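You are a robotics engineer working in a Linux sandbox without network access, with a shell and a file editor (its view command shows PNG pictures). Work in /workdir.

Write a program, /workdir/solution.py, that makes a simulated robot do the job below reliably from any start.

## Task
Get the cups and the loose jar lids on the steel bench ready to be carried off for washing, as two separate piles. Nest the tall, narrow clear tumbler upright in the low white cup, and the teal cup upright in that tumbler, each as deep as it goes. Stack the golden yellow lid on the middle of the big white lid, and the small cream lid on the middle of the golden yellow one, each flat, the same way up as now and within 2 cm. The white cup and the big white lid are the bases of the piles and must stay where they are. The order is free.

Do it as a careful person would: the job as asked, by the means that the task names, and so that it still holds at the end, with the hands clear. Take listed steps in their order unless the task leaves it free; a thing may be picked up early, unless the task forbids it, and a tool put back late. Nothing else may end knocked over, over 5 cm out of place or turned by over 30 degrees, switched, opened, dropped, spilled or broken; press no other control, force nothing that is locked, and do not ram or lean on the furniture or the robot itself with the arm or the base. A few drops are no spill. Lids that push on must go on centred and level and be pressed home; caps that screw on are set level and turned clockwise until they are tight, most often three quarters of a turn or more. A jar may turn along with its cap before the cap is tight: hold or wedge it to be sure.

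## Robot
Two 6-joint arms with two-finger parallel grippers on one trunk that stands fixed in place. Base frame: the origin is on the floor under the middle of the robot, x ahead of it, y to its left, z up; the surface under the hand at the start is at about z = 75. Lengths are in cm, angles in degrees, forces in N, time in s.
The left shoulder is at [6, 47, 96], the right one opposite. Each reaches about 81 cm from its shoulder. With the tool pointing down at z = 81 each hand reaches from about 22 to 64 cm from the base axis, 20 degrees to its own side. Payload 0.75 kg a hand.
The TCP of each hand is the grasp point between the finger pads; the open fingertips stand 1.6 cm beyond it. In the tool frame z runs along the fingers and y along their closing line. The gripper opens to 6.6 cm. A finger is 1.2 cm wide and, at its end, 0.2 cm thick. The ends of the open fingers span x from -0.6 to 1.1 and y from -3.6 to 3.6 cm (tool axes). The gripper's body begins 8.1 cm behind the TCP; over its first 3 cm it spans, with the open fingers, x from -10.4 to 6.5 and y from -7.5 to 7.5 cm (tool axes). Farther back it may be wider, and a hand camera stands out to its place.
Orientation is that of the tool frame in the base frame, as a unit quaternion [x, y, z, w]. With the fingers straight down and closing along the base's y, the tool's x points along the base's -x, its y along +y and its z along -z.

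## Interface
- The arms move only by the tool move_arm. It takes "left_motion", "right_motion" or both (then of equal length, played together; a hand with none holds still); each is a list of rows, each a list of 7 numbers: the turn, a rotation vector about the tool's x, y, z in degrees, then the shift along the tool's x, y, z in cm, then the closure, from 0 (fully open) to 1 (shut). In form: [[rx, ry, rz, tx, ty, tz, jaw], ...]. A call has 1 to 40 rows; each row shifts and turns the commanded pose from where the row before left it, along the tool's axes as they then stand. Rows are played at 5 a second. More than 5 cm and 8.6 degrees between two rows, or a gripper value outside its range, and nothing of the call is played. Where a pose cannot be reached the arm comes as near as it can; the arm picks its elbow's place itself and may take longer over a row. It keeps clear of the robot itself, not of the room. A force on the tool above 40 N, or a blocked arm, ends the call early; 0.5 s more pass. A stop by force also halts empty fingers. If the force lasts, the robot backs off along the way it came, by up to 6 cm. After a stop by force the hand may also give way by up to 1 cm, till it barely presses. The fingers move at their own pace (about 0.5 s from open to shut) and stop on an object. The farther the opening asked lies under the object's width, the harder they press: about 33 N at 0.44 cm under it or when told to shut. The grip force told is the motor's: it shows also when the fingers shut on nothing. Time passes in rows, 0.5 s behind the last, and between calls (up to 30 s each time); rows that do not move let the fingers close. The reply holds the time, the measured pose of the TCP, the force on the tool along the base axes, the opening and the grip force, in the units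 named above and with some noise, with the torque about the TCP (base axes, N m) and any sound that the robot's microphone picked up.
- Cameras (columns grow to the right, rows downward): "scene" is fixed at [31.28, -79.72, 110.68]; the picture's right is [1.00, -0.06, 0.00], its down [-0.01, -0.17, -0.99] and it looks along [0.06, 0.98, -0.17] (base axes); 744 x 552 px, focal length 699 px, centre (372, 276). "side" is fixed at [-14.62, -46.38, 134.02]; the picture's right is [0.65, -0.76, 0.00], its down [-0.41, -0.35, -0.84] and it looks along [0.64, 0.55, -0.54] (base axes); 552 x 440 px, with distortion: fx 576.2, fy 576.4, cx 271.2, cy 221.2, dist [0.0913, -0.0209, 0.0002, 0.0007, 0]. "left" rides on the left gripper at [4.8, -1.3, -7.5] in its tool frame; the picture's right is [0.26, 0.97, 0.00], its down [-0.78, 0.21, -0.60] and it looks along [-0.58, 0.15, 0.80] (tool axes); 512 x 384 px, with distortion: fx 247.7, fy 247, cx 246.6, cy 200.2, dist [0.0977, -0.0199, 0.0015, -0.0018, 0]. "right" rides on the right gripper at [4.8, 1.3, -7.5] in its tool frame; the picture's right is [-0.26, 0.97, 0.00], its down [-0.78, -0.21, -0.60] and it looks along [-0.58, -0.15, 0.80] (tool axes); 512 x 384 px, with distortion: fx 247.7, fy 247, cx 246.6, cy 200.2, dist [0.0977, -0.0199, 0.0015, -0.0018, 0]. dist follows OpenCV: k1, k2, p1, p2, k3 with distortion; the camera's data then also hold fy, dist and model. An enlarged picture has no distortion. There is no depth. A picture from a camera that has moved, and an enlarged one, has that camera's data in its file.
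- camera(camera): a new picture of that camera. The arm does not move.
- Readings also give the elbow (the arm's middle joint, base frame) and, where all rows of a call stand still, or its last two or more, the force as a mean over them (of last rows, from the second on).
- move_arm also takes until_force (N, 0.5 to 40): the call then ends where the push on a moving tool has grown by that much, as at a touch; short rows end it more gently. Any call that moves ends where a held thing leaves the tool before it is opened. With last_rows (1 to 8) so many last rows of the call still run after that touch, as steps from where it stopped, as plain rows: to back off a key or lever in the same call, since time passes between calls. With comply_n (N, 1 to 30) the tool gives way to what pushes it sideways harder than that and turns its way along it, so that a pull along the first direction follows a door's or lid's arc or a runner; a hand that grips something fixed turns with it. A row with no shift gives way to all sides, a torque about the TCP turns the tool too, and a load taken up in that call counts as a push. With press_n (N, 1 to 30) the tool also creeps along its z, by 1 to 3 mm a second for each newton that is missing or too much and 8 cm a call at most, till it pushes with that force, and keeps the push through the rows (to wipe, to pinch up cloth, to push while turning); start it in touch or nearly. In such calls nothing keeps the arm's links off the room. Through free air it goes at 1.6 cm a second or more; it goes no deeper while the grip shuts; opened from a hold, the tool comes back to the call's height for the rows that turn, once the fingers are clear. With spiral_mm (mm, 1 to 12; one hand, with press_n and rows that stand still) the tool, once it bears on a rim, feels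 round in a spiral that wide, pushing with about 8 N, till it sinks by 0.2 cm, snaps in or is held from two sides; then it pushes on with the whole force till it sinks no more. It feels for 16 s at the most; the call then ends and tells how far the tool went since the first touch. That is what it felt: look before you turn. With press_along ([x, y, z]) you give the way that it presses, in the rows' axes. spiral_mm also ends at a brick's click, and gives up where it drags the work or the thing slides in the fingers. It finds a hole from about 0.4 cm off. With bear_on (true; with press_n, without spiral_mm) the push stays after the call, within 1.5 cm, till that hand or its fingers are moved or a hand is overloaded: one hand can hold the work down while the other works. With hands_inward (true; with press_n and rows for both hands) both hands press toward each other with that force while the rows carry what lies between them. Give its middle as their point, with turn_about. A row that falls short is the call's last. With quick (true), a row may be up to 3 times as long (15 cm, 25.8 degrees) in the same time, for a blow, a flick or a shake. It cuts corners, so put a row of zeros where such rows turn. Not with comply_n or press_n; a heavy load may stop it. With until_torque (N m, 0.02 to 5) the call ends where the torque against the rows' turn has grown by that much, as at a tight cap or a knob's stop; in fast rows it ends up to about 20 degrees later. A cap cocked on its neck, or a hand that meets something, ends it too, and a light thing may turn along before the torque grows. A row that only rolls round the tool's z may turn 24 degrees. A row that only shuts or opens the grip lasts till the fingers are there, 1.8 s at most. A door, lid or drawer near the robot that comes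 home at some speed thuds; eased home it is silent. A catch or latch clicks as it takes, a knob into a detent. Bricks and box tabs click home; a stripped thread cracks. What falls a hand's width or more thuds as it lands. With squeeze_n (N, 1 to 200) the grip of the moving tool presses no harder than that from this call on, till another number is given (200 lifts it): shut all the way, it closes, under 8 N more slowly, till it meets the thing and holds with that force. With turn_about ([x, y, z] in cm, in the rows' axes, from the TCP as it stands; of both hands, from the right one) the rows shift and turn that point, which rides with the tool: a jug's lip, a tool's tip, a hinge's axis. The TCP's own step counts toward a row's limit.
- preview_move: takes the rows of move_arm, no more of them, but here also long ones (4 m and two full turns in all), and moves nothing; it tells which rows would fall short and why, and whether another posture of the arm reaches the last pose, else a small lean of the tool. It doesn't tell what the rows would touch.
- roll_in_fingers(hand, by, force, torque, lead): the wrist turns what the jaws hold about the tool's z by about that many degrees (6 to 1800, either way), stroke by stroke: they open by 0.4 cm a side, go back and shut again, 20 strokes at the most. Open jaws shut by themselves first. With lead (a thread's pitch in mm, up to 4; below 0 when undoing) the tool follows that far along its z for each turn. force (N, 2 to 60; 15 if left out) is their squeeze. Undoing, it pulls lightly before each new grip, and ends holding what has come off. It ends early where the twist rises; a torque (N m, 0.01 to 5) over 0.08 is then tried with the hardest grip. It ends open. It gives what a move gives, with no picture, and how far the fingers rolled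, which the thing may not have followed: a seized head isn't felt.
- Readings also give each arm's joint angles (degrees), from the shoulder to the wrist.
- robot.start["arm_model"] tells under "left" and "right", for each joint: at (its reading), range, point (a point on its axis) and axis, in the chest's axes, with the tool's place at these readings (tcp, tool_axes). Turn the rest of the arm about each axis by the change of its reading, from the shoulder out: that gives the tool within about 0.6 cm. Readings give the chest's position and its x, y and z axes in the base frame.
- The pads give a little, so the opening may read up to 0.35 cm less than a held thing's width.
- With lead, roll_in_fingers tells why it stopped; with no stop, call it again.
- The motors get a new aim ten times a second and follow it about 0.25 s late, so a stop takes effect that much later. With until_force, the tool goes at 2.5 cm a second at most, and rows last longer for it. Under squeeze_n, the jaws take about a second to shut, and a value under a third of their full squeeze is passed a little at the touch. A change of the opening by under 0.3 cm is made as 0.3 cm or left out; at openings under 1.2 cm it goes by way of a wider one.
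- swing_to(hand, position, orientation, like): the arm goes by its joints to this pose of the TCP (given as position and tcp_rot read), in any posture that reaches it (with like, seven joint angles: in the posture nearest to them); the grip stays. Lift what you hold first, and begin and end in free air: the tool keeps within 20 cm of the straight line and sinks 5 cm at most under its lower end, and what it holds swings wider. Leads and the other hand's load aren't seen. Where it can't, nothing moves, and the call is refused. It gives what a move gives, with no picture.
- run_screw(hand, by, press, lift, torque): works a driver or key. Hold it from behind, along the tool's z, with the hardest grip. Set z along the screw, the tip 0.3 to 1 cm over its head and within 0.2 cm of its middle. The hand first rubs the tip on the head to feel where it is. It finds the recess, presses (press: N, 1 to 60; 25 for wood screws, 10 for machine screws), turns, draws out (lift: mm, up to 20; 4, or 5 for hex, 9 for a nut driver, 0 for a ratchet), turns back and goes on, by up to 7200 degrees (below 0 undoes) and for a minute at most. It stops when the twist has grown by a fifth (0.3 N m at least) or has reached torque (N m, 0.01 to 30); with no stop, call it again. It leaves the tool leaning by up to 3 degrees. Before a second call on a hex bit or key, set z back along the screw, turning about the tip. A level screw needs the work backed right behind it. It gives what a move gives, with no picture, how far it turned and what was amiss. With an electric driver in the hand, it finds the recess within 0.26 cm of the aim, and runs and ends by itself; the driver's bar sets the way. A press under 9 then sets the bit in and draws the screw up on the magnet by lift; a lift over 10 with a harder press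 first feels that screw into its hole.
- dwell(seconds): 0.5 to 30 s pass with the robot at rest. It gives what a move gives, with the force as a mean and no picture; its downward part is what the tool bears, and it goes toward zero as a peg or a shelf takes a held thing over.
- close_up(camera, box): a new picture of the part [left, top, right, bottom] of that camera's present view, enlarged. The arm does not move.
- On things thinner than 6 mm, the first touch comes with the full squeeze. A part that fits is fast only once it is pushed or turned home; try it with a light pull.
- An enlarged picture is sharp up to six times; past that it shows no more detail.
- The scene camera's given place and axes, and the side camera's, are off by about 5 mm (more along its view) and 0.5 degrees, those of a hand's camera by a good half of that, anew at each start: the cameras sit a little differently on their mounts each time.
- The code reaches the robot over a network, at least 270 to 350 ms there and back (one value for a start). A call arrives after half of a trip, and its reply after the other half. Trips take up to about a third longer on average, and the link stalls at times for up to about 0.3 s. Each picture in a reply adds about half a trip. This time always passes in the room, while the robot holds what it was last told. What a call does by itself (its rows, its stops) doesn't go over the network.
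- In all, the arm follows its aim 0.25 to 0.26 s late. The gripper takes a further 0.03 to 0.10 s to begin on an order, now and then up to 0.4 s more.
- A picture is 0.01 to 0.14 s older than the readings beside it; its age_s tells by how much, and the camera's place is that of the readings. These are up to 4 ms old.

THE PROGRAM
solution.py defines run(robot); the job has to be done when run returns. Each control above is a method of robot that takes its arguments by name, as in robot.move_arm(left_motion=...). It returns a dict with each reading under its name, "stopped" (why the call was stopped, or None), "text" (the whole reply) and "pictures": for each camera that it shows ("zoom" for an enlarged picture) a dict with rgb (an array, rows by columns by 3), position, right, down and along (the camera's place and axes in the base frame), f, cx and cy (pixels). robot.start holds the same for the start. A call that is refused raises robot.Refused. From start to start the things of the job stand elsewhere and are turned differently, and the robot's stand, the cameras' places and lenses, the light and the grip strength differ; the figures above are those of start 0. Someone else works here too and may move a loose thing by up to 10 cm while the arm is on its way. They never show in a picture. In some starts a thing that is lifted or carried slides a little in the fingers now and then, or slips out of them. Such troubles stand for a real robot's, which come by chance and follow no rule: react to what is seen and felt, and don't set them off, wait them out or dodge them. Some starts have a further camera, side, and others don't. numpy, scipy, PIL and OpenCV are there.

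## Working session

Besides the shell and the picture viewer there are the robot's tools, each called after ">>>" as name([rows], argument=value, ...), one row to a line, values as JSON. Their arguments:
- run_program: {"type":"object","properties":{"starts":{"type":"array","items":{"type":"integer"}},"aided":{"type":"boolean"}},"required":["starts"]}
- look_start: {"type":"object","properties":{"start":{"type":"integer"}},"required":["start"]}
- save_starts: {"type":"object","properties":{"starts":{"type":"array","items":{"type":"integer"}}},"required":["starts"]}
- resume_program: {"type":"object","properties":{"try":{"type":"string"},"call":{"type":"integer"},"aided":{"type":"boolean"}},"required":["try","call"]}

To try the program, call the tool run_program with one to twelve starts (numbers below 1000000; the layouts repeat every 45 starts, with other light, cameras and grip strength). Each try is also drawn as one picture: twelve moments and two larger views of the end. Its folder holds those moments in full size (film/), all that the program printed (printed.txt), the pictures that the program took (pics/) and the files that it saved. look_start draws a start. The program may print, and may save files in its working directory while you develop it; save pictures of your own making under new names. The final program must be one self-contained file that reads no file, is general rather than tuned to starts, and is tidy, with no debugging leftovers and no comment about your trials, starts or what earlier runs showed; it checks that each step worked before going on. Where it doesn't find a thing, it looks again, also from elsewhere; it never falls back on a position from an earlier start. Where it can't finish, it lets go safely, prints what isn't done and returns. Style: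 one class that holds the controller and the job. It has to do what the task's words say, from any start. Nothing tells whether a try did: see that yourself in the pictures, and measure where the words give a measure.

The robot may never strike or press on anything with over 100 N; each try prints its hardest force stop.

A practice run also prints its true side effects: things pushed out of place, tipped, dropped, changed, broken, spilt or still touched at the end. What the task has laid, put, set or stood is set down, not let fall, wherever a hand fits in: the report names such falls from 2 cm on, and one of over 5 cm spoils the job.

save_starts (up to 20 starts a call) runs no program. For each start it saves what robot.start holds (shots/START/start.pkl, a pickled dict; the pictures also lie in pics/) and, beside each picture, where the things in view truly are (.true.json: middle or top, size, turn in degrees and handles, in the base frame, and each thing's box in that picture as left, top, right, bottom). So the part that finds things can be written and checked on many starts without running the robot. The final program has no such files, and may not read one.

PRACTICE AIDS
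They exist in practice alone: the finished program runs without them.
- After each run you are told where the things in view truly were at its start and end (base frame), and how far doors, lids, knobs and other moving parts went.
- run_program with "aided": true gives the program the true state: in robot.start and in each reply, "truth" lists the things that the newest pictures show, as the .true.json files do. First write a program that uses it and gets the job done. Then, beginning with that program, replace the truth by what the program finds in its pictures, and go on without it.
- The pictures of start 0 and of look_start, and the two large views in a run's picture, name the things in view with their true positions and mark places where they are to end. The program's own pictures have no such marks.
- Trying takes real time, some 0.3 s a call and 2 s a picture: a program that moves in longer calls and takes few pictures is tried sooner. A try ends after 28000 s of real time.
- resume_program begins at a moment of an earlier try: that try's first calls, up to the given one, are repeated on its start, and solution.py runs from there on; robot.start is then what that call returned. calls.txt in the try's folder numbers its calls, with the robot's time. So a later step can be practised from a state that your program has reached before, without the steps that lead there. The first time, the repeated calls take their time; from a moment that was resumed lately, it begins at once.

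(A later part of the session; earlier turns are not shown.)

```bash
cd /workdir; cat > tools_common.py <<'E'
import pickle, json, numpy as np, glob, os
def load(s):
    st=pickle.load(open(f'shots/{s}/start.pkl','rb'))
    th={}
    for f in glob.glob(f'shots/{s}/pics/*.true.json'):
        for t in json.load(open(f))['things']:
            th.setdefault(t['name'],t)
    return st,th
E
python3 -c "
from tools_common import *
for s in range(30):
    st,th=load(s)
    print(s, list(st['pictures']), st['left_position'], st['right_position'], st['chest position'], np.round(st['pictures']['scene']['position']), np.round(st['pictures'].get('side',{'position':0})['position']))
    for n in sorted(th):
        t=th[n]
        if 'size' in t: print('    ',n,t['centre'],t['size'],t['yaw'],t['foot_top_z'])
"
```

```text
0 ['scene', 'right', 'left', 'side'] [28.38, 6.28, 109.97] [32.75, -26.11, 110.09] [0.02, 0.01, 96.01] [ 31. -80. 111.] [-15. -46. 134.]
     day cream lid [44.0, 0.0, 75.6] [5.6, 5.6, 1.3] 90.0 [75.0, 76.3]
     eye balm lid [40.0, 10.0, 75.6] [5.4, 5.4, 1.3] 90.0 [75.0, 76.3]
     night cream lid [32.0, 2.0, 75.6] [8.2, 8.2, 1.3] 90.0 [75.0, 76.3]
     rinsing cup [58.1, -7.3, 79.3] [6.6, 6.3, 8.5] 14.0 [75.0, 83.5]
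     shoe dryer [48.5, -42.0, 87.5] [28.0, 37.0, 25.0] -90.0 [75.0, 100.0]
     shoe polisher [58.0, 19.0, 85.0] [20.0, 18.0, 20.0] -90.0 [75.0, 95.0]
     tooth glass [50.1, -22.7, 80.3] [7.2, 6.8, 10.5] -96.0 [75.0, 85.5]
     weighing cup [36.0, -15.4, 78.0] [9.0, 8.6, 6.0] 20.0 [75.0, 81.0]
1 ['scene', 'right', 'left', 'side'] [33.55, 11.37, 104.05] [32.66, -13.68, 104.12] [0.01, -0.0, 96.0] [ 47. -72. 120.] [ 52.  50. 151.]
     day cream lid [49.0, 5.0, 75.6] [5.6, 5.6, 1.3] 90.0 [75.0, 76.3]
     eye balm lid [45.0, 15.0, 75.6] [5.4, 5.4, 1.3] 90.0 [75.0, 76.3]
     night cream lid [37.0, 7.0, 75.6] [8.2, 8.2, 1.3] 90.0 [75.0, 76.3]
     rinsing cup [54.4, -6.8, 79.3] [6.6, 6.3, 8.5] 118.0 [75.0, 83.5]
     shoe dryer [53.5, -37.0, 87.5] [28.0, 37.0, 25.0] -90.0 [75.0, 100.0]
     shoe polisher [63.0, 24.0, 85.0] [20.0, 18.0, 20.0] -90.0 [75.0, 95.0]
     tooth glass [43.5, -16.0, 80.3] [7.2, 6.8, 10.5] 180.0 [75.0, 85.5]
     weighing cup [30.5, -8.4, 78.0] [9.0, 8.6, 6.0] -92.0 [75.0, 81.0]
2 ['scene', 'right', 'left', 'side'] [34.6, 7.64, 103.95] [32.61, -26.28, 111.79] [-0.01, 0.01, 95.98] [ 19. -85. 110.] [ 76. -33. 162.]
     day cream lid [49.0, -5.0, 75.6] [5.6, 5.6, 1.3] 90.0 [75.0, 76.3]
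     eye balm lid [45.0, 5.0, 75.6] [5.4, 5.4, 1.3] 90.0 [75.0, 76.3]
     left ankle boot [37.0, 47.0, 84.3] [29.6, 11.1, 18.6] 90.0 [75.0, 93.6]
     night cream lid [37.0, -3.0, 75.6] [8.2, 8.2, 1.3] 90.0 [75.0, 76.3]
     rinsing cup [60.6, -21.2, 79.3] [6.6, 6.3, 8.5] -69.0 [75.0, 83.5]
     shoe polisher [63.0, 14.0, 85.0] [20.0, 18.0, 20.0] -90.0 [75.0, 95.0]
     tooth glass [47.8, -20.5, 80.3] [7.2, 6.8, 10.5] -179.0 [75.0, 85.5]
     weighing cup [32.7, -18.3, 78.0] [9.0, 8.6, 6.0] 70.0 [75.0, 81.0]
3 ['scene', 'right', 'left', 'side'] [34.6, 7.64, 103.91] [40.04, -27.5, 104.2] [0.01, 0.01, 96.01] [ 13. -81. 112.] [ 73.  45. 188.]
     day cream lid [44.0, 0.0, 75.6] [5.6, 5.6, 1.3] 90.0 [75.0, 76.3]
     eye balm lid [40.0, 10.0, 75.6] [5.4, 5.4, 1.3] 90.0 [75.0, 76.3]
     night cream lid [32.0, 2.0, 75.6] [8.2, 8.2, 1.3] 90.0 [75.0, 76.3]
     rinsing cup [44.2, -10.6, 79.3] [6.6, 6.3, 8.5] 171.0 [75.0, 83.5]
     shoe dryer [48.5, -42.0, 87.5] [28.0, 37.0, 25.0] -90.0 [75.0, 100.0]
     shoe polisher [58.0, 19.0, 85.0] [20.0, 18.0, 20.0] -90.0 [75.0, 95.0]
     tooth glass [51.8, -20.0, 80.3] [7.2, 6.8, 10.5] -91.0 [75.0, 85.5]
     weighing cup [30.3, -17.3, 78.0] [9.0, 8.6, 6.0] -22.0 [75.0, 81.0]
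4 ['scene', 'right', 'left', 'side'] [34.47, 8.42, 103.96] [36.83, -19.89, 104.13] [-0.01, 0.03, 96.0] [ 24.  65. 123.] [ 77.   6. 158.]
     day cream lid [44.0, 0.0, 75.6] [5.6, 5.6, 1.3] 90.0 [75.0, 76.3]
     eye balm lid [40.0, 10.0, 75.6] [5.4, 5.4, 1.3] 90.0 [75.0, 76.3]
     night cream lid [32.0, 2.0, 75.6] [8.2, 8.2, 1.3] 90.0 [75.0, 76.3]
     rinsing cup [57.0, -10.9, 79.3] [6.6, 6.3, 8.5] -79.0 [75.0, 83.5]
     shoe dryer [48.5, -42.0, 87.5] [28.0, 37.0, 25.0] -90.0 [75.0, 100.0]
     shoe polisher [58.0, 19.0, 85.0] [20.0, 18.0, 20.0] -90.0 [75.0, 95.0]
     tooth glass [43.7, -9.0, 80.3] [7.2, 6.8, 10.5] 145.0 [75.0, 85.5]
     weighing cup [29.8, -19.7, 78.0] [9.0, 8.6, 6.0] 33.0 [75.0, 81.0]
5 ['scene', 'right', 'left', 'side'] [33.87, 10.33, 104.07] [30.3, -18.38, 112.93] [-0.01, 0.0, 96.0] [ 10. -75. 114.] [ 77.  20. 154.]
     day cream lid [44.0, 0.0, 75.6] [5.6, 5.6, 1.3] 90.0 [75.0, 76.3]
     eye balm lid [40.0, 10.0, 75.6] [5.4, 5.4, 1.3] 90.0 [75.0, 76.3]
     night cream lid [32.0, 2.0, 75.6] [8.2, 8.2, 1.3] 90.0 [75.0, 76.3]
     rinsing cup [55.6, -10.1, 79.3] [6.6, 6.3, 8.5] 134.0 [75.0, 83.5]
     shoe polisher [58.0, 19.0, 85.0] [20.0, 18.0, 20.0] -90.0 [75.0, 95.0]
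     tooth glass [49.8, -21.2, 80.3] [7.2, 6.8, 10.5] 175.0 [75.0, 85.5]
     weighing cup [33.3, -18.4, 78.0] [9.0, 8.6, 6.0] -152.0 [75.0, 81.0]
6 ['scene', 'right', 'left', 'side'] [28.78, 3.25, 103.98] [34.01, -24.36, 104.2] [-0.0, -0.0, 95.99] [ 36.  69. 119.] [ 47. -70. 139.]
     day cream lid [44.0, 0.0, 75.6] [5.6, 5.6, 1.3] 90.0 [75.0, 76.3]
     eye balm lid [40.0, 10.0, 75.6] [5.4, 5.4, 1.3] 90.0 [75.0, 76.3]
     night cream lid [32.0, 2.0, 75.6] [8.2, 8.2, 1.3] 90.0 [75.0, 76.3]
     rinsing cup [47.6, -12.4, 79.3] [6.6, 6.3, 8.5] -1.0 [75.0, 83.5]
     shoe dryer [48.5, -42.0, 87.5] [28.0, 37.0, 25.0] -90.0 [75.0, 100.0]
     shoe polisher [58.0, 19.0, 85.0] [20.0, 18.0, 20.0] -90.0 [75.0, 95.0]
     tooth glass [51.2, -21.8, 80.3] [7.2, 6.8, 10.5] 35.0 [75.0, 85.5]
     weighing cup [33.8, -16.2, 78.0] [9.0, 8.6, 6.0] -5.0 [75.0, 81.0]
7 ['scene', 'right', 'left', 'side'] [32.75, 13.49, 104.03] [29.86, -19.12, 108.78] [-0.02, -0.0, 96.0] [-23. -53. 122.] [ 67. -67. 135.]
     day cream lid [49.0, 5.0, 75.6] [5.6, 5.6, 1.3] 90.0 [75.0, 76.3]
     eye balm lid [45.0, 15.0, 75.6] [5.4, 5.4, 1.3] 90.0 [75.0, 76.3]
     night cream lid [37.0, 7.0, 75.6] [8.2, 8.2, 1.3] 90.0 [75.0, 76.3]
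     rinsing cup [62.2, -4.6, 79.3] [6.6, 6.3, 8.5] 91.0 [75.0, 83.5]
     shoe polisher [63.0, 24.0, 85.0] [20.0, 18.0, 20.0] -90.0 [75.0, 95.0]
     tooth glass [62.0, -15.6, 80.3] [7.2, 6.8, 10.5] 79.0 [75.0, 85.5]
     weighing cup [30.9, -16.8, 78.0] [9.0, 8.6, 6.0] 94.0 [75.0, 81.0]
8 ['scene', 'right', 'left', 'side'] [33.79, 10.51, 104.02] [31.07, -16.92, 106.94] [0.01, 0.01, 96.0] [ 25. -72. 123.] [ 72. -71. 176.]
     day cream lid [49.0, 0.0, 75.6] [5.6, 5.6, 1.3] 90.0 [75.0, 76.3]
     eye balm lid [45.0, 10.0, 75.6] [5.4, 5.4, 1.3] 90.0 [75.0, 76.3]
     night cream lid [37.0, 2.0, 75.6] [8.2, 8.2, 1.3] 90.0 [75.0, 76.3]
     rinsing cup [59.7, -5.0, 79.3] [6.6, 6.3, 8.5] -30.0 [75.0, 83.5]
     shoe polisher [63.0, 19.0, 85.0] [20.0, 18.0, 20.0] -90.0 [75.0, 95.0]
     tooth glass [49.0, -11.3, 80.3] [7.2, 6.8, 10.5] 0.0 [75.0, 85.5]
     weighing cup [36.6, -10.1, 78.0] [9.0, 8.6, 6.0] -72.0 [75.0, 81.0]
9 ['scene', 'right', 'left', 'side'] [28.12, 7.21, 106.55] [33.83, -24.62, 110.77] [0.01, -0.01, 95.99] [ 42. -86. 108.] [ 74. -54. 149.]
     day cream lid [49.0, -5.0, 75.6] [5.6, 5.6, 1.3] 90.0 [75.0, 76.3]
     eye balm lid [45.0, 5.0, 75.6] [5.4, 5.4, 1.3] 90.0 [75.0, 76.3]
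     night cream lid [37.0, -3.0, 75.6] [8.2, 8.2, 1.3] 90.0 [75.0, 76.3]
     rinsing cup [49.9, -18.1, 79.3] [6.6, 6.3, 8.5] 79.0 [75.0, 83.5]
     shoe polisher [63.0, 14.0, 85.0] [20.0, 18.0, 20.0] -90.0 [75.0, 95.0]
     tooth glass [60.5, -21.0, 80.3] [7.2, 6.8, 10.5] -93.0 [75.0, 85.5]
     weighing cup [31.7, -18.1, 78.0] [9.0, 8.6, 6.0] 37.0 [75.0, 81.0]
10 ['scene', 'right', 'left', 'side'] [28.64, 4.74, 104.01] [33.83, -24.66, 106.29] [-0.01, -0.02, 96.0] [ 16. -80. 113.] [ 38.  61. 137.]
     day cream lid [49.0, 0.0, 75.6] [5.6, 5.6, 1.3] 90.0 [75.0, 76.3]
     eye balm lid [45.0, 10.0, 75.6] [5.4, 5.4, 1.3] 90.0 [75.0, 76.3]
     night cream lid [37.0, 2.0, 75.6] [8.2, 8.2, 1.3] 90.0 [75.0, 76.3]
     rinsing cup [61.0, -10.2, 79.3] [6.6, 6.3, 8.5] -8.0 [75.0, 83.5]
     shoe dryer [53.5, -42.0, 87.5] [28.0, 37.0, 25.0] -90.0 [75.0, 100.0]
     shoe polisher [63.0, 19.0, 85.0] [20.0, 18.0, 20.0] -90.0 [75.0, 95.0]
     tooth glass [49.0, -18.8, 80.3] [7.2, 6.8, 10.5] 166.0 [75.0, 85.5]
     weighing cup [30.6, -18.9, 78.0] [9.0, 8.6, 6.0] -128.0 [75.0, 81.0]
11 ['scene', 'right', 'left', 'side'] [28.81, 2.99, 104.01] [33.55, -25.08, 109.34] [-0.01, -0.01, 96.01] [ 28. -84. 127.] [ 78.  15. 161.]
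     day cream lid [49.0, -5.0, 75.6] [5.6, 5.6, 1.3] 90.0 [75.0, 76.3]
     eye balm lid [45.0, 5.0, 75.6] [5.4, 5.4, 1.3] 90.0 [75.0, 76.3]
     night cream lid [37.0, -3.0, 75.6] [8.2, 8.2, 1.3] 90.0 [75.0, 76.3]
     rinsing cup [61.2, -10.0, 79.3] [6.6, 6.3, 8.5] 57.0 [75.0, 83.5]
     shoe polisher [63.0, 14.0, 85.0] [20.0, 18.0, 20.0] -90.0 [75.0, 95.0]
     tooth glass [58.9, -26.6, 80.3] [7.2, 6.8, 10.5] 56.0 [75.0, 85.5]
     weighing cup [34.5, -22.7, 78.0] [9.0, 8.6, 6.0] 2.0 [75.0, 81.0]
12 ['scene', 'right', 'left', 'side'] [26.98, 10.49, 106.49] [34.97, -22.92, 104.16] [0.0, 0.0, 96.0] [ 30.  72. 119.] [ 84.  24. 156.]
     day cream lid [54.0, 0.0, 75.6] [5.6, 5.6, 1.3] 90.0 [75.0, 76.3]
     eye balm lid [50.0, 10.0, 75.6] [5.4, 5.4, 1.3] 90.0 [75.0, 76.3]
     night cream lid [42.0, 2.0, 75.6] [8.2, 8.2, 1.3] 90.0 [75.0, 76.3]
     rinsing cup [63.8, -16.6, 79.3] [6.6, 6.3, 8.5] 10.0 [75.0, 83.5]
     shoe dryer [58.5, -42.0, 87.5] [28.0, 37.0, 25.0] -90.0 [75.0, 100.0]
     tooth glass [50.0, -14.5, 80.3] [7.2, 6.8, 10.5] -122.0 [75.0, 85.5]
     weighing cup [34.4, -11.0, 78.0] [9.0, 8.6, 6.0] 51.0 [75.0, 81.0]
13 ['scene', 'right', 'left', 'side'] [34.47, 8.19, 103.89] [35.97, -28.63, 108.59] [0.0, -0.0, 96.01] [ 25.  69. 119.] [  7. -71. 135.]
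     day cream lid [49.0, 0.0, 75.6] [5.6, 5.6, 1.3] 90.0 [75.0, 76.3]
     eye balm lid [45.0, 10.0, 75.6] [5.4, 5.4, 1.3] 90.0 [75.0, 76.3]
     night cream lid [37.0, 2.0, 75.6] [8.2, 8.2, 1.3] 90.0 [75.0, 76.3]
     rinsing cup [64.4, -17.0, 79.3] [6.6, 6.3, 8.5] 16.0 [75.0, 83.5]
     shoe dryer [53.5, -42.0, 87.5] [28.0, 37.0, 25.0] -90.0 [75.0, 100.0]
     shoe polisher [63.0, 19.0, 85.0] [20.0, 18.0, 20.0] -90.0 [75.0, 95.0]
     tooth glass [52.3, -20.7, 80.3] [7.2, 6.8, 10.5] 149.0 [75.0, 85.5]
     weighing cup [32.8, -11.2, 78.0] [9.0, 8.6, 6.0] 157.0 [75.0, 81.0]
14 ['scene', 'right', 'left', 'side'] [33.36, 11.78, 104.09] [26.26, -12.4, 109.11] [0.0, -0.02, 96.01] [  9.  68. 108.] [ 47. -59. 145.]
     day cream lid [49.0, 5.0, 75.6] [5.6, 5.6, 1.3] 90.0 [75.0, 76.3]
     eye balm lid [45.0, 15.0, 75.6] [5.4, 5.4, 1.3] 90.0 [75.0, 76.3]
     night cream lid [37.0, 7.0, 75.6] [8.2, 8.2, 1.3] 90.0 [75.0, 76.3]
     rinsing cup [57.2, 1.6, 79.3] [6.6, 6.3, 8.5] -106.0 [75.0, 83.5]
     shoe polisher [63.0, 24.0, 85.0] [20.0, 18.0, 20.0] -90.0 [75.0, 95.0]
     tooth glass [50.9, -16.7, 80.3] [7.2, 6.8, 10.5] -123.0 [75.0, 85.5]
     weighing cup [33.3, -7.3, 78.0] [9.0, 8.6, 6.0] 8.0 [75.0, 81.0]
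15 ['scene', 'right', 'left', 'side'] [34.79, 6.62, 103.94] [33.84, -24.56, 110.04] [-0.01, -0.01, 96.01] [ 41.  71. 118.] [-21. -48. 139.]
     day cream lid [44.0, 0.0, 75.6] [5.6, 5.6, 1.3] 90.0 [75.0, 76.3]
     eye balm lid [40.0, 10.0, 75.6] [5.4, 5.4, 1.3] 90.0 [75.0, 76.3]
     night cream lid [32.0, 2.0, 75.6] [8.2, 8.2, 1.3] 90.0 [75.0, 76.3]
     rinsing cup [53.8, -22.2, 79.3] [6.6, 6.3, 8.5] -101.0 [75.0, 83.5]
     shoe dryer [48.5, -42.0, 87.5] [28.0, 37.0, 25.0] -90.0 [75.0, 100.0]
     shoe polisher [58.0, 19.0, 85.0] [20.0, 18.0, 20.0] -90.0 [75.0, 95.0]
     tooth glass [43.5, -19.9, 80.3] [7.2, 6.8, 10.5] 8.0 [75.0, 85.5]
     weighing cup [30.7, -8.0, 78.0] [9.0, 8.6, 6.0] -93.0 [75.0, 81.0]
16 ['scene', 'right', 'left', 'side'] [28.83, 3.03, 104.02] [39.16, -38.46, 107.36] [0.01, -0.01, 95.99] [ 32. -91. 112.] [ 49.  51. 141.]
     day cream lid [49.0, -5.0, 75.6] [5.6, 5.6, 1.3] 90.0 [75.0, 76.3]
     eye balm lid [45.0, 5.0, 75.6] [5.4, 5.4, 1.3] 90.0 [75.0, 76.3]
     night cream lid [37.0, -3.0, 75.6] [8.2, 8.2, 1.3] 90.0 [75.0, 76.3]
     rinsing cup [62.3, -19.9, 79.3] [6.6, 6.3, 8.5] 84.0 [75.0, 83.5]
     shoe dryer [53.5, -47.0, 87.5] [28.0, 37.0, 25.0] -90.0 [75.0, 100.0]
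     shoe polisher [63.0, 14.0, 85.0] [20.0, 18.0, 20.0] -90.0 [75.0, 95.0]
     tooth glass [51.0, -25.1, 80.3] [7.2, 6.8, 10.5] 70.0 [75.0, 85.5]
     weighing cup [30.1, -20.3, 78.0] [9.0, 8.6, 6.0] -115.0 [75.0, 81.0]
17 ['scene', 'right', 'left', 'side'] [34.54, 7.84, 104.05] [30.26, -18.34, 109.65] [0.01, -0.01, 95.99] [ 16. -82. 117.] [ 67. -62. 149.]
     day cream lid [49.0, -5.0, 75.6] [5.6, 5.6, 1.3] 90.0 [75.0, 76.3]
     eye balm lid [45.0, 5.0, 75.6] [5.4, 5.4, 1.3] 90.0 [75.0, 76.3]
     left ankle boot [37.0, 47.0, 84.3] [29.6, 11.1, 18.6] 90.0 [75.0, 93.6]
     night cream lid [37.0, -3.0, 75.6] [8.2, 8.2, 1.3] 90.0 [75.0, 76.3]
     rinsing cup [64.2, -14.4, 79.3] [6.6, 6.3, 8.5] 61.0 [75.0, 83.5]
     shoe polisher [63.0, 14.0, 85.0] [20.0, 18.0, 20.0] -90.0 [75.0, 95.0]
     tooth glass [53.0, -17.3, 80.3] [7.2, 6.8, 10.5] 34.0 [75.0, 85.5]
     weighing cup [33.4, -24.0, 78.0] [9.0, 8.6, 6.0] -69.0 [75.0, 81.0]
18 ['scene', 'right', 'left', 'side'] [28.6, 5.36, 108.86] [34.81, -23.25, 106.46] [-0.0, -0.01, 95.99] [ 24. -78. 125.] [ 60.  53. 143.]
     day cream lid [44.0, 0.0, 75.6] [5.6, 5.6, 1.3] 90.0 [75.0, 76.3]
     eye balm lid [40.0, 10.0, 75.6] [5.4, 5.4, 1.3] 90.0 [75.0, 76.3]
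     night cream lid [32.0, 2.0, 75.6] [8.2, 8.2, 1.3] 90.0 [75.0, 76.3]
     rinsing cup [43.4, -22.9, 79.3] [6.6, 6.3, 8.5] -7.0 [75.0, 83.5]
     shoe dryer [48.5, -42.0, 87.5] [28.0, 37.0, 25.0] -90.0 [75.0, 100.0]
     shoe polisher [58.0, 19.0, 85.0] [20.0, 18.0, 20.0] -90.0 [75.0, 95.0]
     tooth glass [56.9, -20.4, 80.3] [7.2, 6.8, 10.5] -47.0 [75.0, 85.5]
     weighing cup [36.7, -12.1, 78.0] [9.0, 8.6, 6.0] 169.0 [75.0, 81.0]
19 ['scene', 'right', 'left', 'side'] [34.81, 6.52, 104.02] [28.89, -75.47, 109.52] [-0.01, -0.01, 96.01] [  41. -118.  131.] [ 44.  49. 147.]
     catch jug [38.5, -105.0, 80.5] [10.0, 9.5, 11.0] -90.0 [75.0, 86.0]
     day cream lid [49.0, 0.0, 75.6] [5.6, 5.6, 1.3] 90.0 [75.0, 76.3]
     eye balm lid [45.0, 10.0, 75.6] [5.4, 5.4, 1.3] 90.0 [75.0, 76.3]
     left trainer [43.0, -70.0, 81.0] [31.2, 12.0, 12.0] 180.0 [75.0, 87.0]
     night cream lid [37.0, 2.0, 75.6] [8.2, 8.2, 1.3] 90.0 [75.0, 76.3]
     right trainer [41.0, -81.9, 81.0] [31.2, 12.0, 11.9] -180.0 [75.0, 86.9]
     rinsing cup [57.9, -5.5, 79.3] [6.6, 6.3, 8.5] 136.0 [75.0, 83.5]
     shoe polisher [63.0, 19.0, 85.0] [20.0, 18.0, 20.0] -90.0 [75.0, 95.0]
     tooth glass [59.1, -22.6, 80.3] [7.2, 6.8, 10.5] 8.0 [75.0, 85.5]
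     weighing cup [45.2, -13.1, 78.0] [9.0, 8.6, 6.0] -112.0 [75.0, 81.0]
20 ['scene', 'right', 'left', 'side'] [34.1, 9.55, 103.97] [30.69, -73.72, 102.95] [-0.0, -0.01, 96.01] [-17.  50. 123.] [ 54.  83. 163.]
     catch jug [38.5, -100.0, 80.5] [10.0, 9.5, 11.0] -90.0 [75.0, 86.0]
     day cream lid [49.0, 5.0, 75.6] [5.6, 5.6, 1.3] 90.0 [75.0, 76.3]
     eye balm lid [45.0, 15.0, 75.6] [5.4, 5.4, 1.3] 90.0 [75.0, 76.3]
     left trainer [43.0, -65.0, 81.0] [31.2, 12.0, 12.0] 180.0 [75.0, 87.0]
     night cream lid [37.0, 7.0, 75.6] [8.2, 8.2, 1.3] 90.0 [75.0, 76.3]
     right trainer [41.0, -76.9, 81.0] [31.2, 12.0, 11.9] -180.0 [75.0, 86.9]
     rinsing cup [51.9, -4.4, 79.3] [6.6, 6.3, 8.5] -133.0 [75.0, 83.5]
     shoe polisher [63.0, 24.0, 85.0] [20.0, 18.0, 20.0] -90.0 [75.0, 95.0]
     spin dryer [56.9, -100.0, 90.0] [31.0, 37.2, 30.0] -90.0 [75.0, 105.0]
     tooth glass [54.6, -16.1, 80.3] [7.2, 6.8, 10.5] 103.0 [75.0, 85.5]
     weighing cup [32.1, -15.4, 78.0] [9.0, 8.6, 6.0] -96.0 [75.0, 81.0]
21 ['scene', 'right', 'left', 'side'] [28.82, 3.18, 103.99] [35.06, -31.81, 110.63] [0.0, 0.0, 95.98] [ 27. -84. 126.] [ 72. -45. 157.]
     day cream lid [44.0, -5.0, 75.6] [5.6, 5.6, 1.3] 90.0 [75.0, 76.3]
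     eye balm lid [40.0, 5.0, 75.6] [5.4, 5.4, 1.3] 90.0 [75.0, 76.3]
     night cream lid [32.0, -3.0, 75.6] [8.2, 8.2, 1.3] 90.0 [75.0, 76.3]
     rinsing cup [60.1, -9.5, 79.3] [6.6, 6.3, 8.5] -151.0 [75.0, 83.5]
     shoe dryer [48.5, -47.0, 87.5] [28.0, 37.0, 25.0] -90.0 [75.0, 100.0]
     shoe polisher [58.0, 14.0, 85.0] [20.0, 18.0, 20.0] -90.0 [75.0, 95.0]
     tooth glass [49.6, -26.4, 80.3] [7.2, 6.8, 10.5] 120.0 [75.0, 85.5]
     weighing cup [25.1, -20.4, 78.0] [9.0, 8.6, 6.0] 22.0 [75.0, 81.0]
22 ['scene', 'right', 'left', 'side'] [28.22, 6.89, 109.28] [34.22, -24.06, 109.57] [0.0, -0.0, 96.0] [ 27.  65. 112.] [ 61. -59. 144.]
     day cream lid [49.0, 0.0, 75.6] [5.6, 5.6, 1.3] 90.0 [75.0, 76.3]
     eye balm lid [45.0, 10.0, 75.6] [5.4, 5.4, 1.3] 90.0 [75.0, 76.3]
     night cream lid [37.0, 2.0, 75.6] [8.2, 8.2, 1.3] 90.0 [75.0, 76.3]
     rinsing cup [58.0, -15.6, 79.3] [6.6, 6.3, 8.5] 102.0 [75.0, 83.5]
     shoe dryer [53.5, -42.0, 87.5] [28.0, 37.0, 25.0] -90.0 [75.0, 100.0]
     shoe polisher [63.0, 19.0, 85.0] [20.0, 18.0, 20.0] -90.0 [75.0, 95.0]
     tooth glass [43.7, -22.4, 80.3] [7.2, 6.8, 10.5] 176.0 [75.0, 85.5]
     weighing cup [43.8, -11.0, 78.0] [9.0, 8.6, 6.0] 166.0 [75.0, 81.0]
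23 ['scene', 'right', 'left', 'side'] [26.66, 11.44, 106.7] [31.73, -15.8, 108.74] [0.02, 0.0, 96.0] [-13.  56. 124.] [ 51.  62. 140.]
     day cream lid [49.0, 5.0, 75.6] [5.6, 5.6, 1.3] 90.0 [75.0, 76.3]
     eye balm lid [45.0, 15.0, 75.6] [5.4, 5.4, 1.3] 90.0 [75.0, 76.3]
     night cream lid [37.0, 7.0, 75.6] [8.2, 8.2, 1.3] 90.0 [75.0, 76.3]
     rinsing cup [52.5, -2.5, 79.3] [6.6, 6.3, 8.5] -88.0 [75.0, 83.5]
     shoe polisher [63.0, 24.0, 85.0] [20.0, 18.0, 20.0] -90.0 [75.0, 95.0]
     tooth glass [53.9, -16.8, 80.3] [7.2, 6.8, 10.5] -24.0 [75.0, 85.5]
     weighing cup [32.5, -8.8, 78.0] [9.0, 8.6, 6.0] -99.0 [75.0, 81.0]
24 ['scene', 'right', 'left', 'side'] [27.74, 8.62, 107.47] [30.4, -18.25, 110.34] [-0.01, 0.02, 95.99] [ 51.  63. 126.] [ 36. -64. 148.]
     day cream lid [44.0, 0.0, 75.6] [5.6, 5.6, 1.3] 90.0 [75.0, 76.3]
     eye balm lid [40.0, 10.0, 75.6] [5.4, 5.4, 1.3] 90.0 [75.0, 76.3]
     night cream lid [32.0, 2.0, 75.6] [8.2, 8.2, 1.3] 90.0 [75.0, 76.3]
     rinsing cup [43.3, -8.7, 79.3] [6.6, 6.3, 8.5] 71.0 [75.0, 83.5]
     shoe polisher [58.0, 19.0, 85.0] [20.0, 18.0, 20.0] -90.0 [75.0, 95.0]
     tooth glass [49.1, -20.6, 80.3] [7.2, 6.8, 10.5] 123.0 [75.0, 85.5]
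     weighing cup [30.9, -9.8, 78.0] [9.0, 8.6, 6.0] -8.0 [75.0, 81.0]
25 ['scene', 'right', 'left', 'side'] [28.57, 4.95, 104.04] [38.47, -22.29, 104.12] [-0.01, -0.01, 96.0] [ 11. -70. 126.] [ 76.  20. 153.]
     day cream lid [44.0, 0.0, 75.6] [5.6, 5.6, 1.3] 90.0 [75.0, 76.3]
     eye balm lid [40.0, 10.0, 75.6] [5.4, 5.4, 1.3] 90.0 [75.0, 76.3]
     night cream lid [32.0, 2.0, 75.6] [8.2, 8.2, 1.3] 90.0 [75.0, 76.3]
     rinsing cup [53.6, -5.7, 79.3] [6.6, 6.3, 8.5] -94.0 [75.0, 83.5]
     shoe dryer [48.5, -42.0, 87.5] [28.0, 37.0, 25.0] -90.0 [75.0, 100.0]
     shoe polisher [58.0, 19.0, 85.0] [20.0, 18.0, 20.0] -90.0 [75.0, 95.0]
     tooth glass [48.7, -19.8, 80.3] [7.2, 6.8, 10.5] -98.0 [75.0, 85.5]
     weighing cup [34.9, -18.3, 78.0] [9.0, 8.6, 6.0] 158.0 [75.0, 81.0]
26 ['scene', 'right', 'left', 'side'] [27.88, 8.19, 106.74] [36.07, -21.17, 106.45] [0.02, 0.0, 95.98] [ 37.  70. 123.] [ 61. -58. 150.]
     day cream lid [44.0, 0.0, 75.6] [5.6, 5.6, 1.3] 90.0 [75.0, 76.3]
     eye balm lid [40.0, 10.0, 75.6] [5.4, 5.4, 1.3] 90.0 [75.0, 76.3]
     night cream lid [32.0, 2.0, 75.6] [8.2, 8.2, 1.3] 90.0 [75.0, 76.3]
     rinsing cup [55.5, -19.9, 79.3] [6.6, 6.3, 8.5] -46.0 [75.0, 83.5]
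     shoe dryer [48.5, -42.0, 87.5] [28.0, 37.0, 25.0] -90.0 [75.0, 100.0]
     shoe polisher [58.0, 19.0, 85.0] [20.0, 18.0, 20.0] -90.0 [75.0, 95.0]
     tooth glass [45.5, -14.6, 80.3] [7.2, 6.8, 10.5] 99.0 [75.0, 85.5]
     weighing cup [33.5, -17.9, 78.0] [9.0, 8.6, 6.0] 99.0 [75.0, 81.0]
27 ['scene', 'right', 'left', 'side'] [34.8, 6.86, 103.99] [38.32, -22.29, 104.11] [0.01, -0.01, 95.99] [ 27.  66. 124.] [ 76.  12. 156.]
     day cream lid [49.0, 0.0, 75.6] [5.6, 5.6, 1.3] 90.0 [75.0, 76.3]
     eye balm lid [45.0, 10.0, 75.6] [5.4, 5.4, 1.3] 90.0 [75.0, 76.3]
     night cream lid [37.0, 2.0, 75.6] [8.2, 8.2, 1.3] 90.0 [75.0, 76.3]
     rinsing cup [45.9, -10.9, 79.3] [6.6, 6.3, 8.5] -31.0 [75.0, 83.5]
     shoe dryer [53.5, -42.0, 87.5] [28.0, 37.0, 25.0] -90.0 [75.0, 100.0]
     shoe polisher [63.0, 19.0, 85.0] [20.0, 18.0, 20.0] -90.0 [75.0, 95.0]
     tooth glass [47.0, -21.4, 80.3] [7.2, 6.8, 10.5] 135.0 [75.0, 85.5]
     weighing cup [31.9, -11.7, 78.0] [9.0, 8.6, 6.0] -148.0 [75.0, 81.0]
28 ['scene', 'right', 'left', 'side'] [28.56, 5.2, 104.03] [29.12, -75.2, 106.23] [0.02, -0.01, 96.01] [   9. -118.  115.] [ 72.  29. 159.]
     catch jug [38.5, -105.0, 80.5] [10.0, 9.5, 11.0] -90.0 [75.0, 86.0]
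     day cream lid [49.0, 0.0, 75.6] [5.6, 5.6, 1.3] 90.0 [75.0, 76.3]
     eye balm lid [45.0, 10.0, 75.6] [5.4, 5.4, 1.3] 90.0 [75.0, 76.3]
     left trainer [43.0, -70.0, 81.0] [31.2, 12.0, 12.0] 180.0 [75.0, 87.0]
     night cream lid [37.0, 2.0, 75.6] [8.2, 8.2, 1.3] 90.0 [75.0, 76.3]
     right trainer [41.0, -81.9, 81.0] [31.2, 12.0, 11.9] -180.0 [75.0, 86.9]
     rinsing cup [63.9, -6.1, 79.3] [6.6, 6.3, 8.5] 118.0 [75.0, 83.5]
     shoe polisher [63.0, 19.0, 85.0] [20.0, 18.0, 20.0] -90.0 [75.0, 95.0]
     tooth glass [52.8, -21.7, 80.3] [7.2, 6.8, 10.5] 76.0 [75.0, 85.5]
     weighing cup [30.8, -8.0, 78.0] [9.0, 8.6, 6.0] -175.0 [75.0, 81.0]
29 ['scene', 'right', 'left', 'side'] [34.29, 8.82, 103.99] [30.26, -18.41, 108.64] [0.0, -0.0, 95.98] [ 30.  67. 113.] [ 74. -44. 153.]
     day cream lid [49.0, 0.0, 75.6] [5.6, 5.6, 1.3] 90.0 [75.0, 76.3]
     eye balm lid [45.0, 10.0, 75.6] [5.4, 5.4, 1.3] 90.0 [75.0, 76.3]
     night cream lid [37.0, 2.0, 75.6] [8.2, 8.2, 1.3] 90.0 [75.0, 76.3]
     rinsing cup [58.3, -10.7, 79.3] [6.6, 6.3, 8.5] -131.0 [75.0, 83.5]
     shoe polisher [63.0, 19.0, 85.0] [20.0, 18.0, 20.0] -90.0 [75.0, 95.0]
     tooth glass [40.3, -22.2, 80.3] [7.2, 6.8, 10.5] 160.0 [75.0, 85.5]
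     weighing cup [45.6, -11.3, 78.0] [9.0, 8.6, 6.0] -78.0 [75.0, 81.0]
```

```bash
cd /workdir; mkdir -p view; cat > mont.py <<'E'
import sys, cv2, numpy as np
from tools_common import *
out=sys.argv[1]; rows=[]
for s in sys.argv[2:]:
    st,th=load(int(s)); ims=[]
    for c in ['scene','side','left','right']:
        if c in st['pictures']:
            im=st['pictures'][c]['rgb'][...,::-1]
            h=384; im=cv2.resize(im,(int(im.shape[1]*h/im.shape[0]),h),interpolation=cv2.INTER_AREA)
            ims.append(im)
    r=np.hstack(ims).copy(); cv2.putText(r,s,(5,25),0,1,(0,255,255),2); rows.append(r)
w=max(r.shape[1] for r in rows)
cv2.imwrite(out,np.vstack([np.pad(r,((0,0),(0,w-r.shape[1]),(0,0))) for r in rows]))
E
python3 mont.py view/m0.png 0 1 2 3; python3 mont.py view/m1.png 4 7 12 19; python3 mont.py view/m2.png 20 21 22 29
```

```text
(no output)
```

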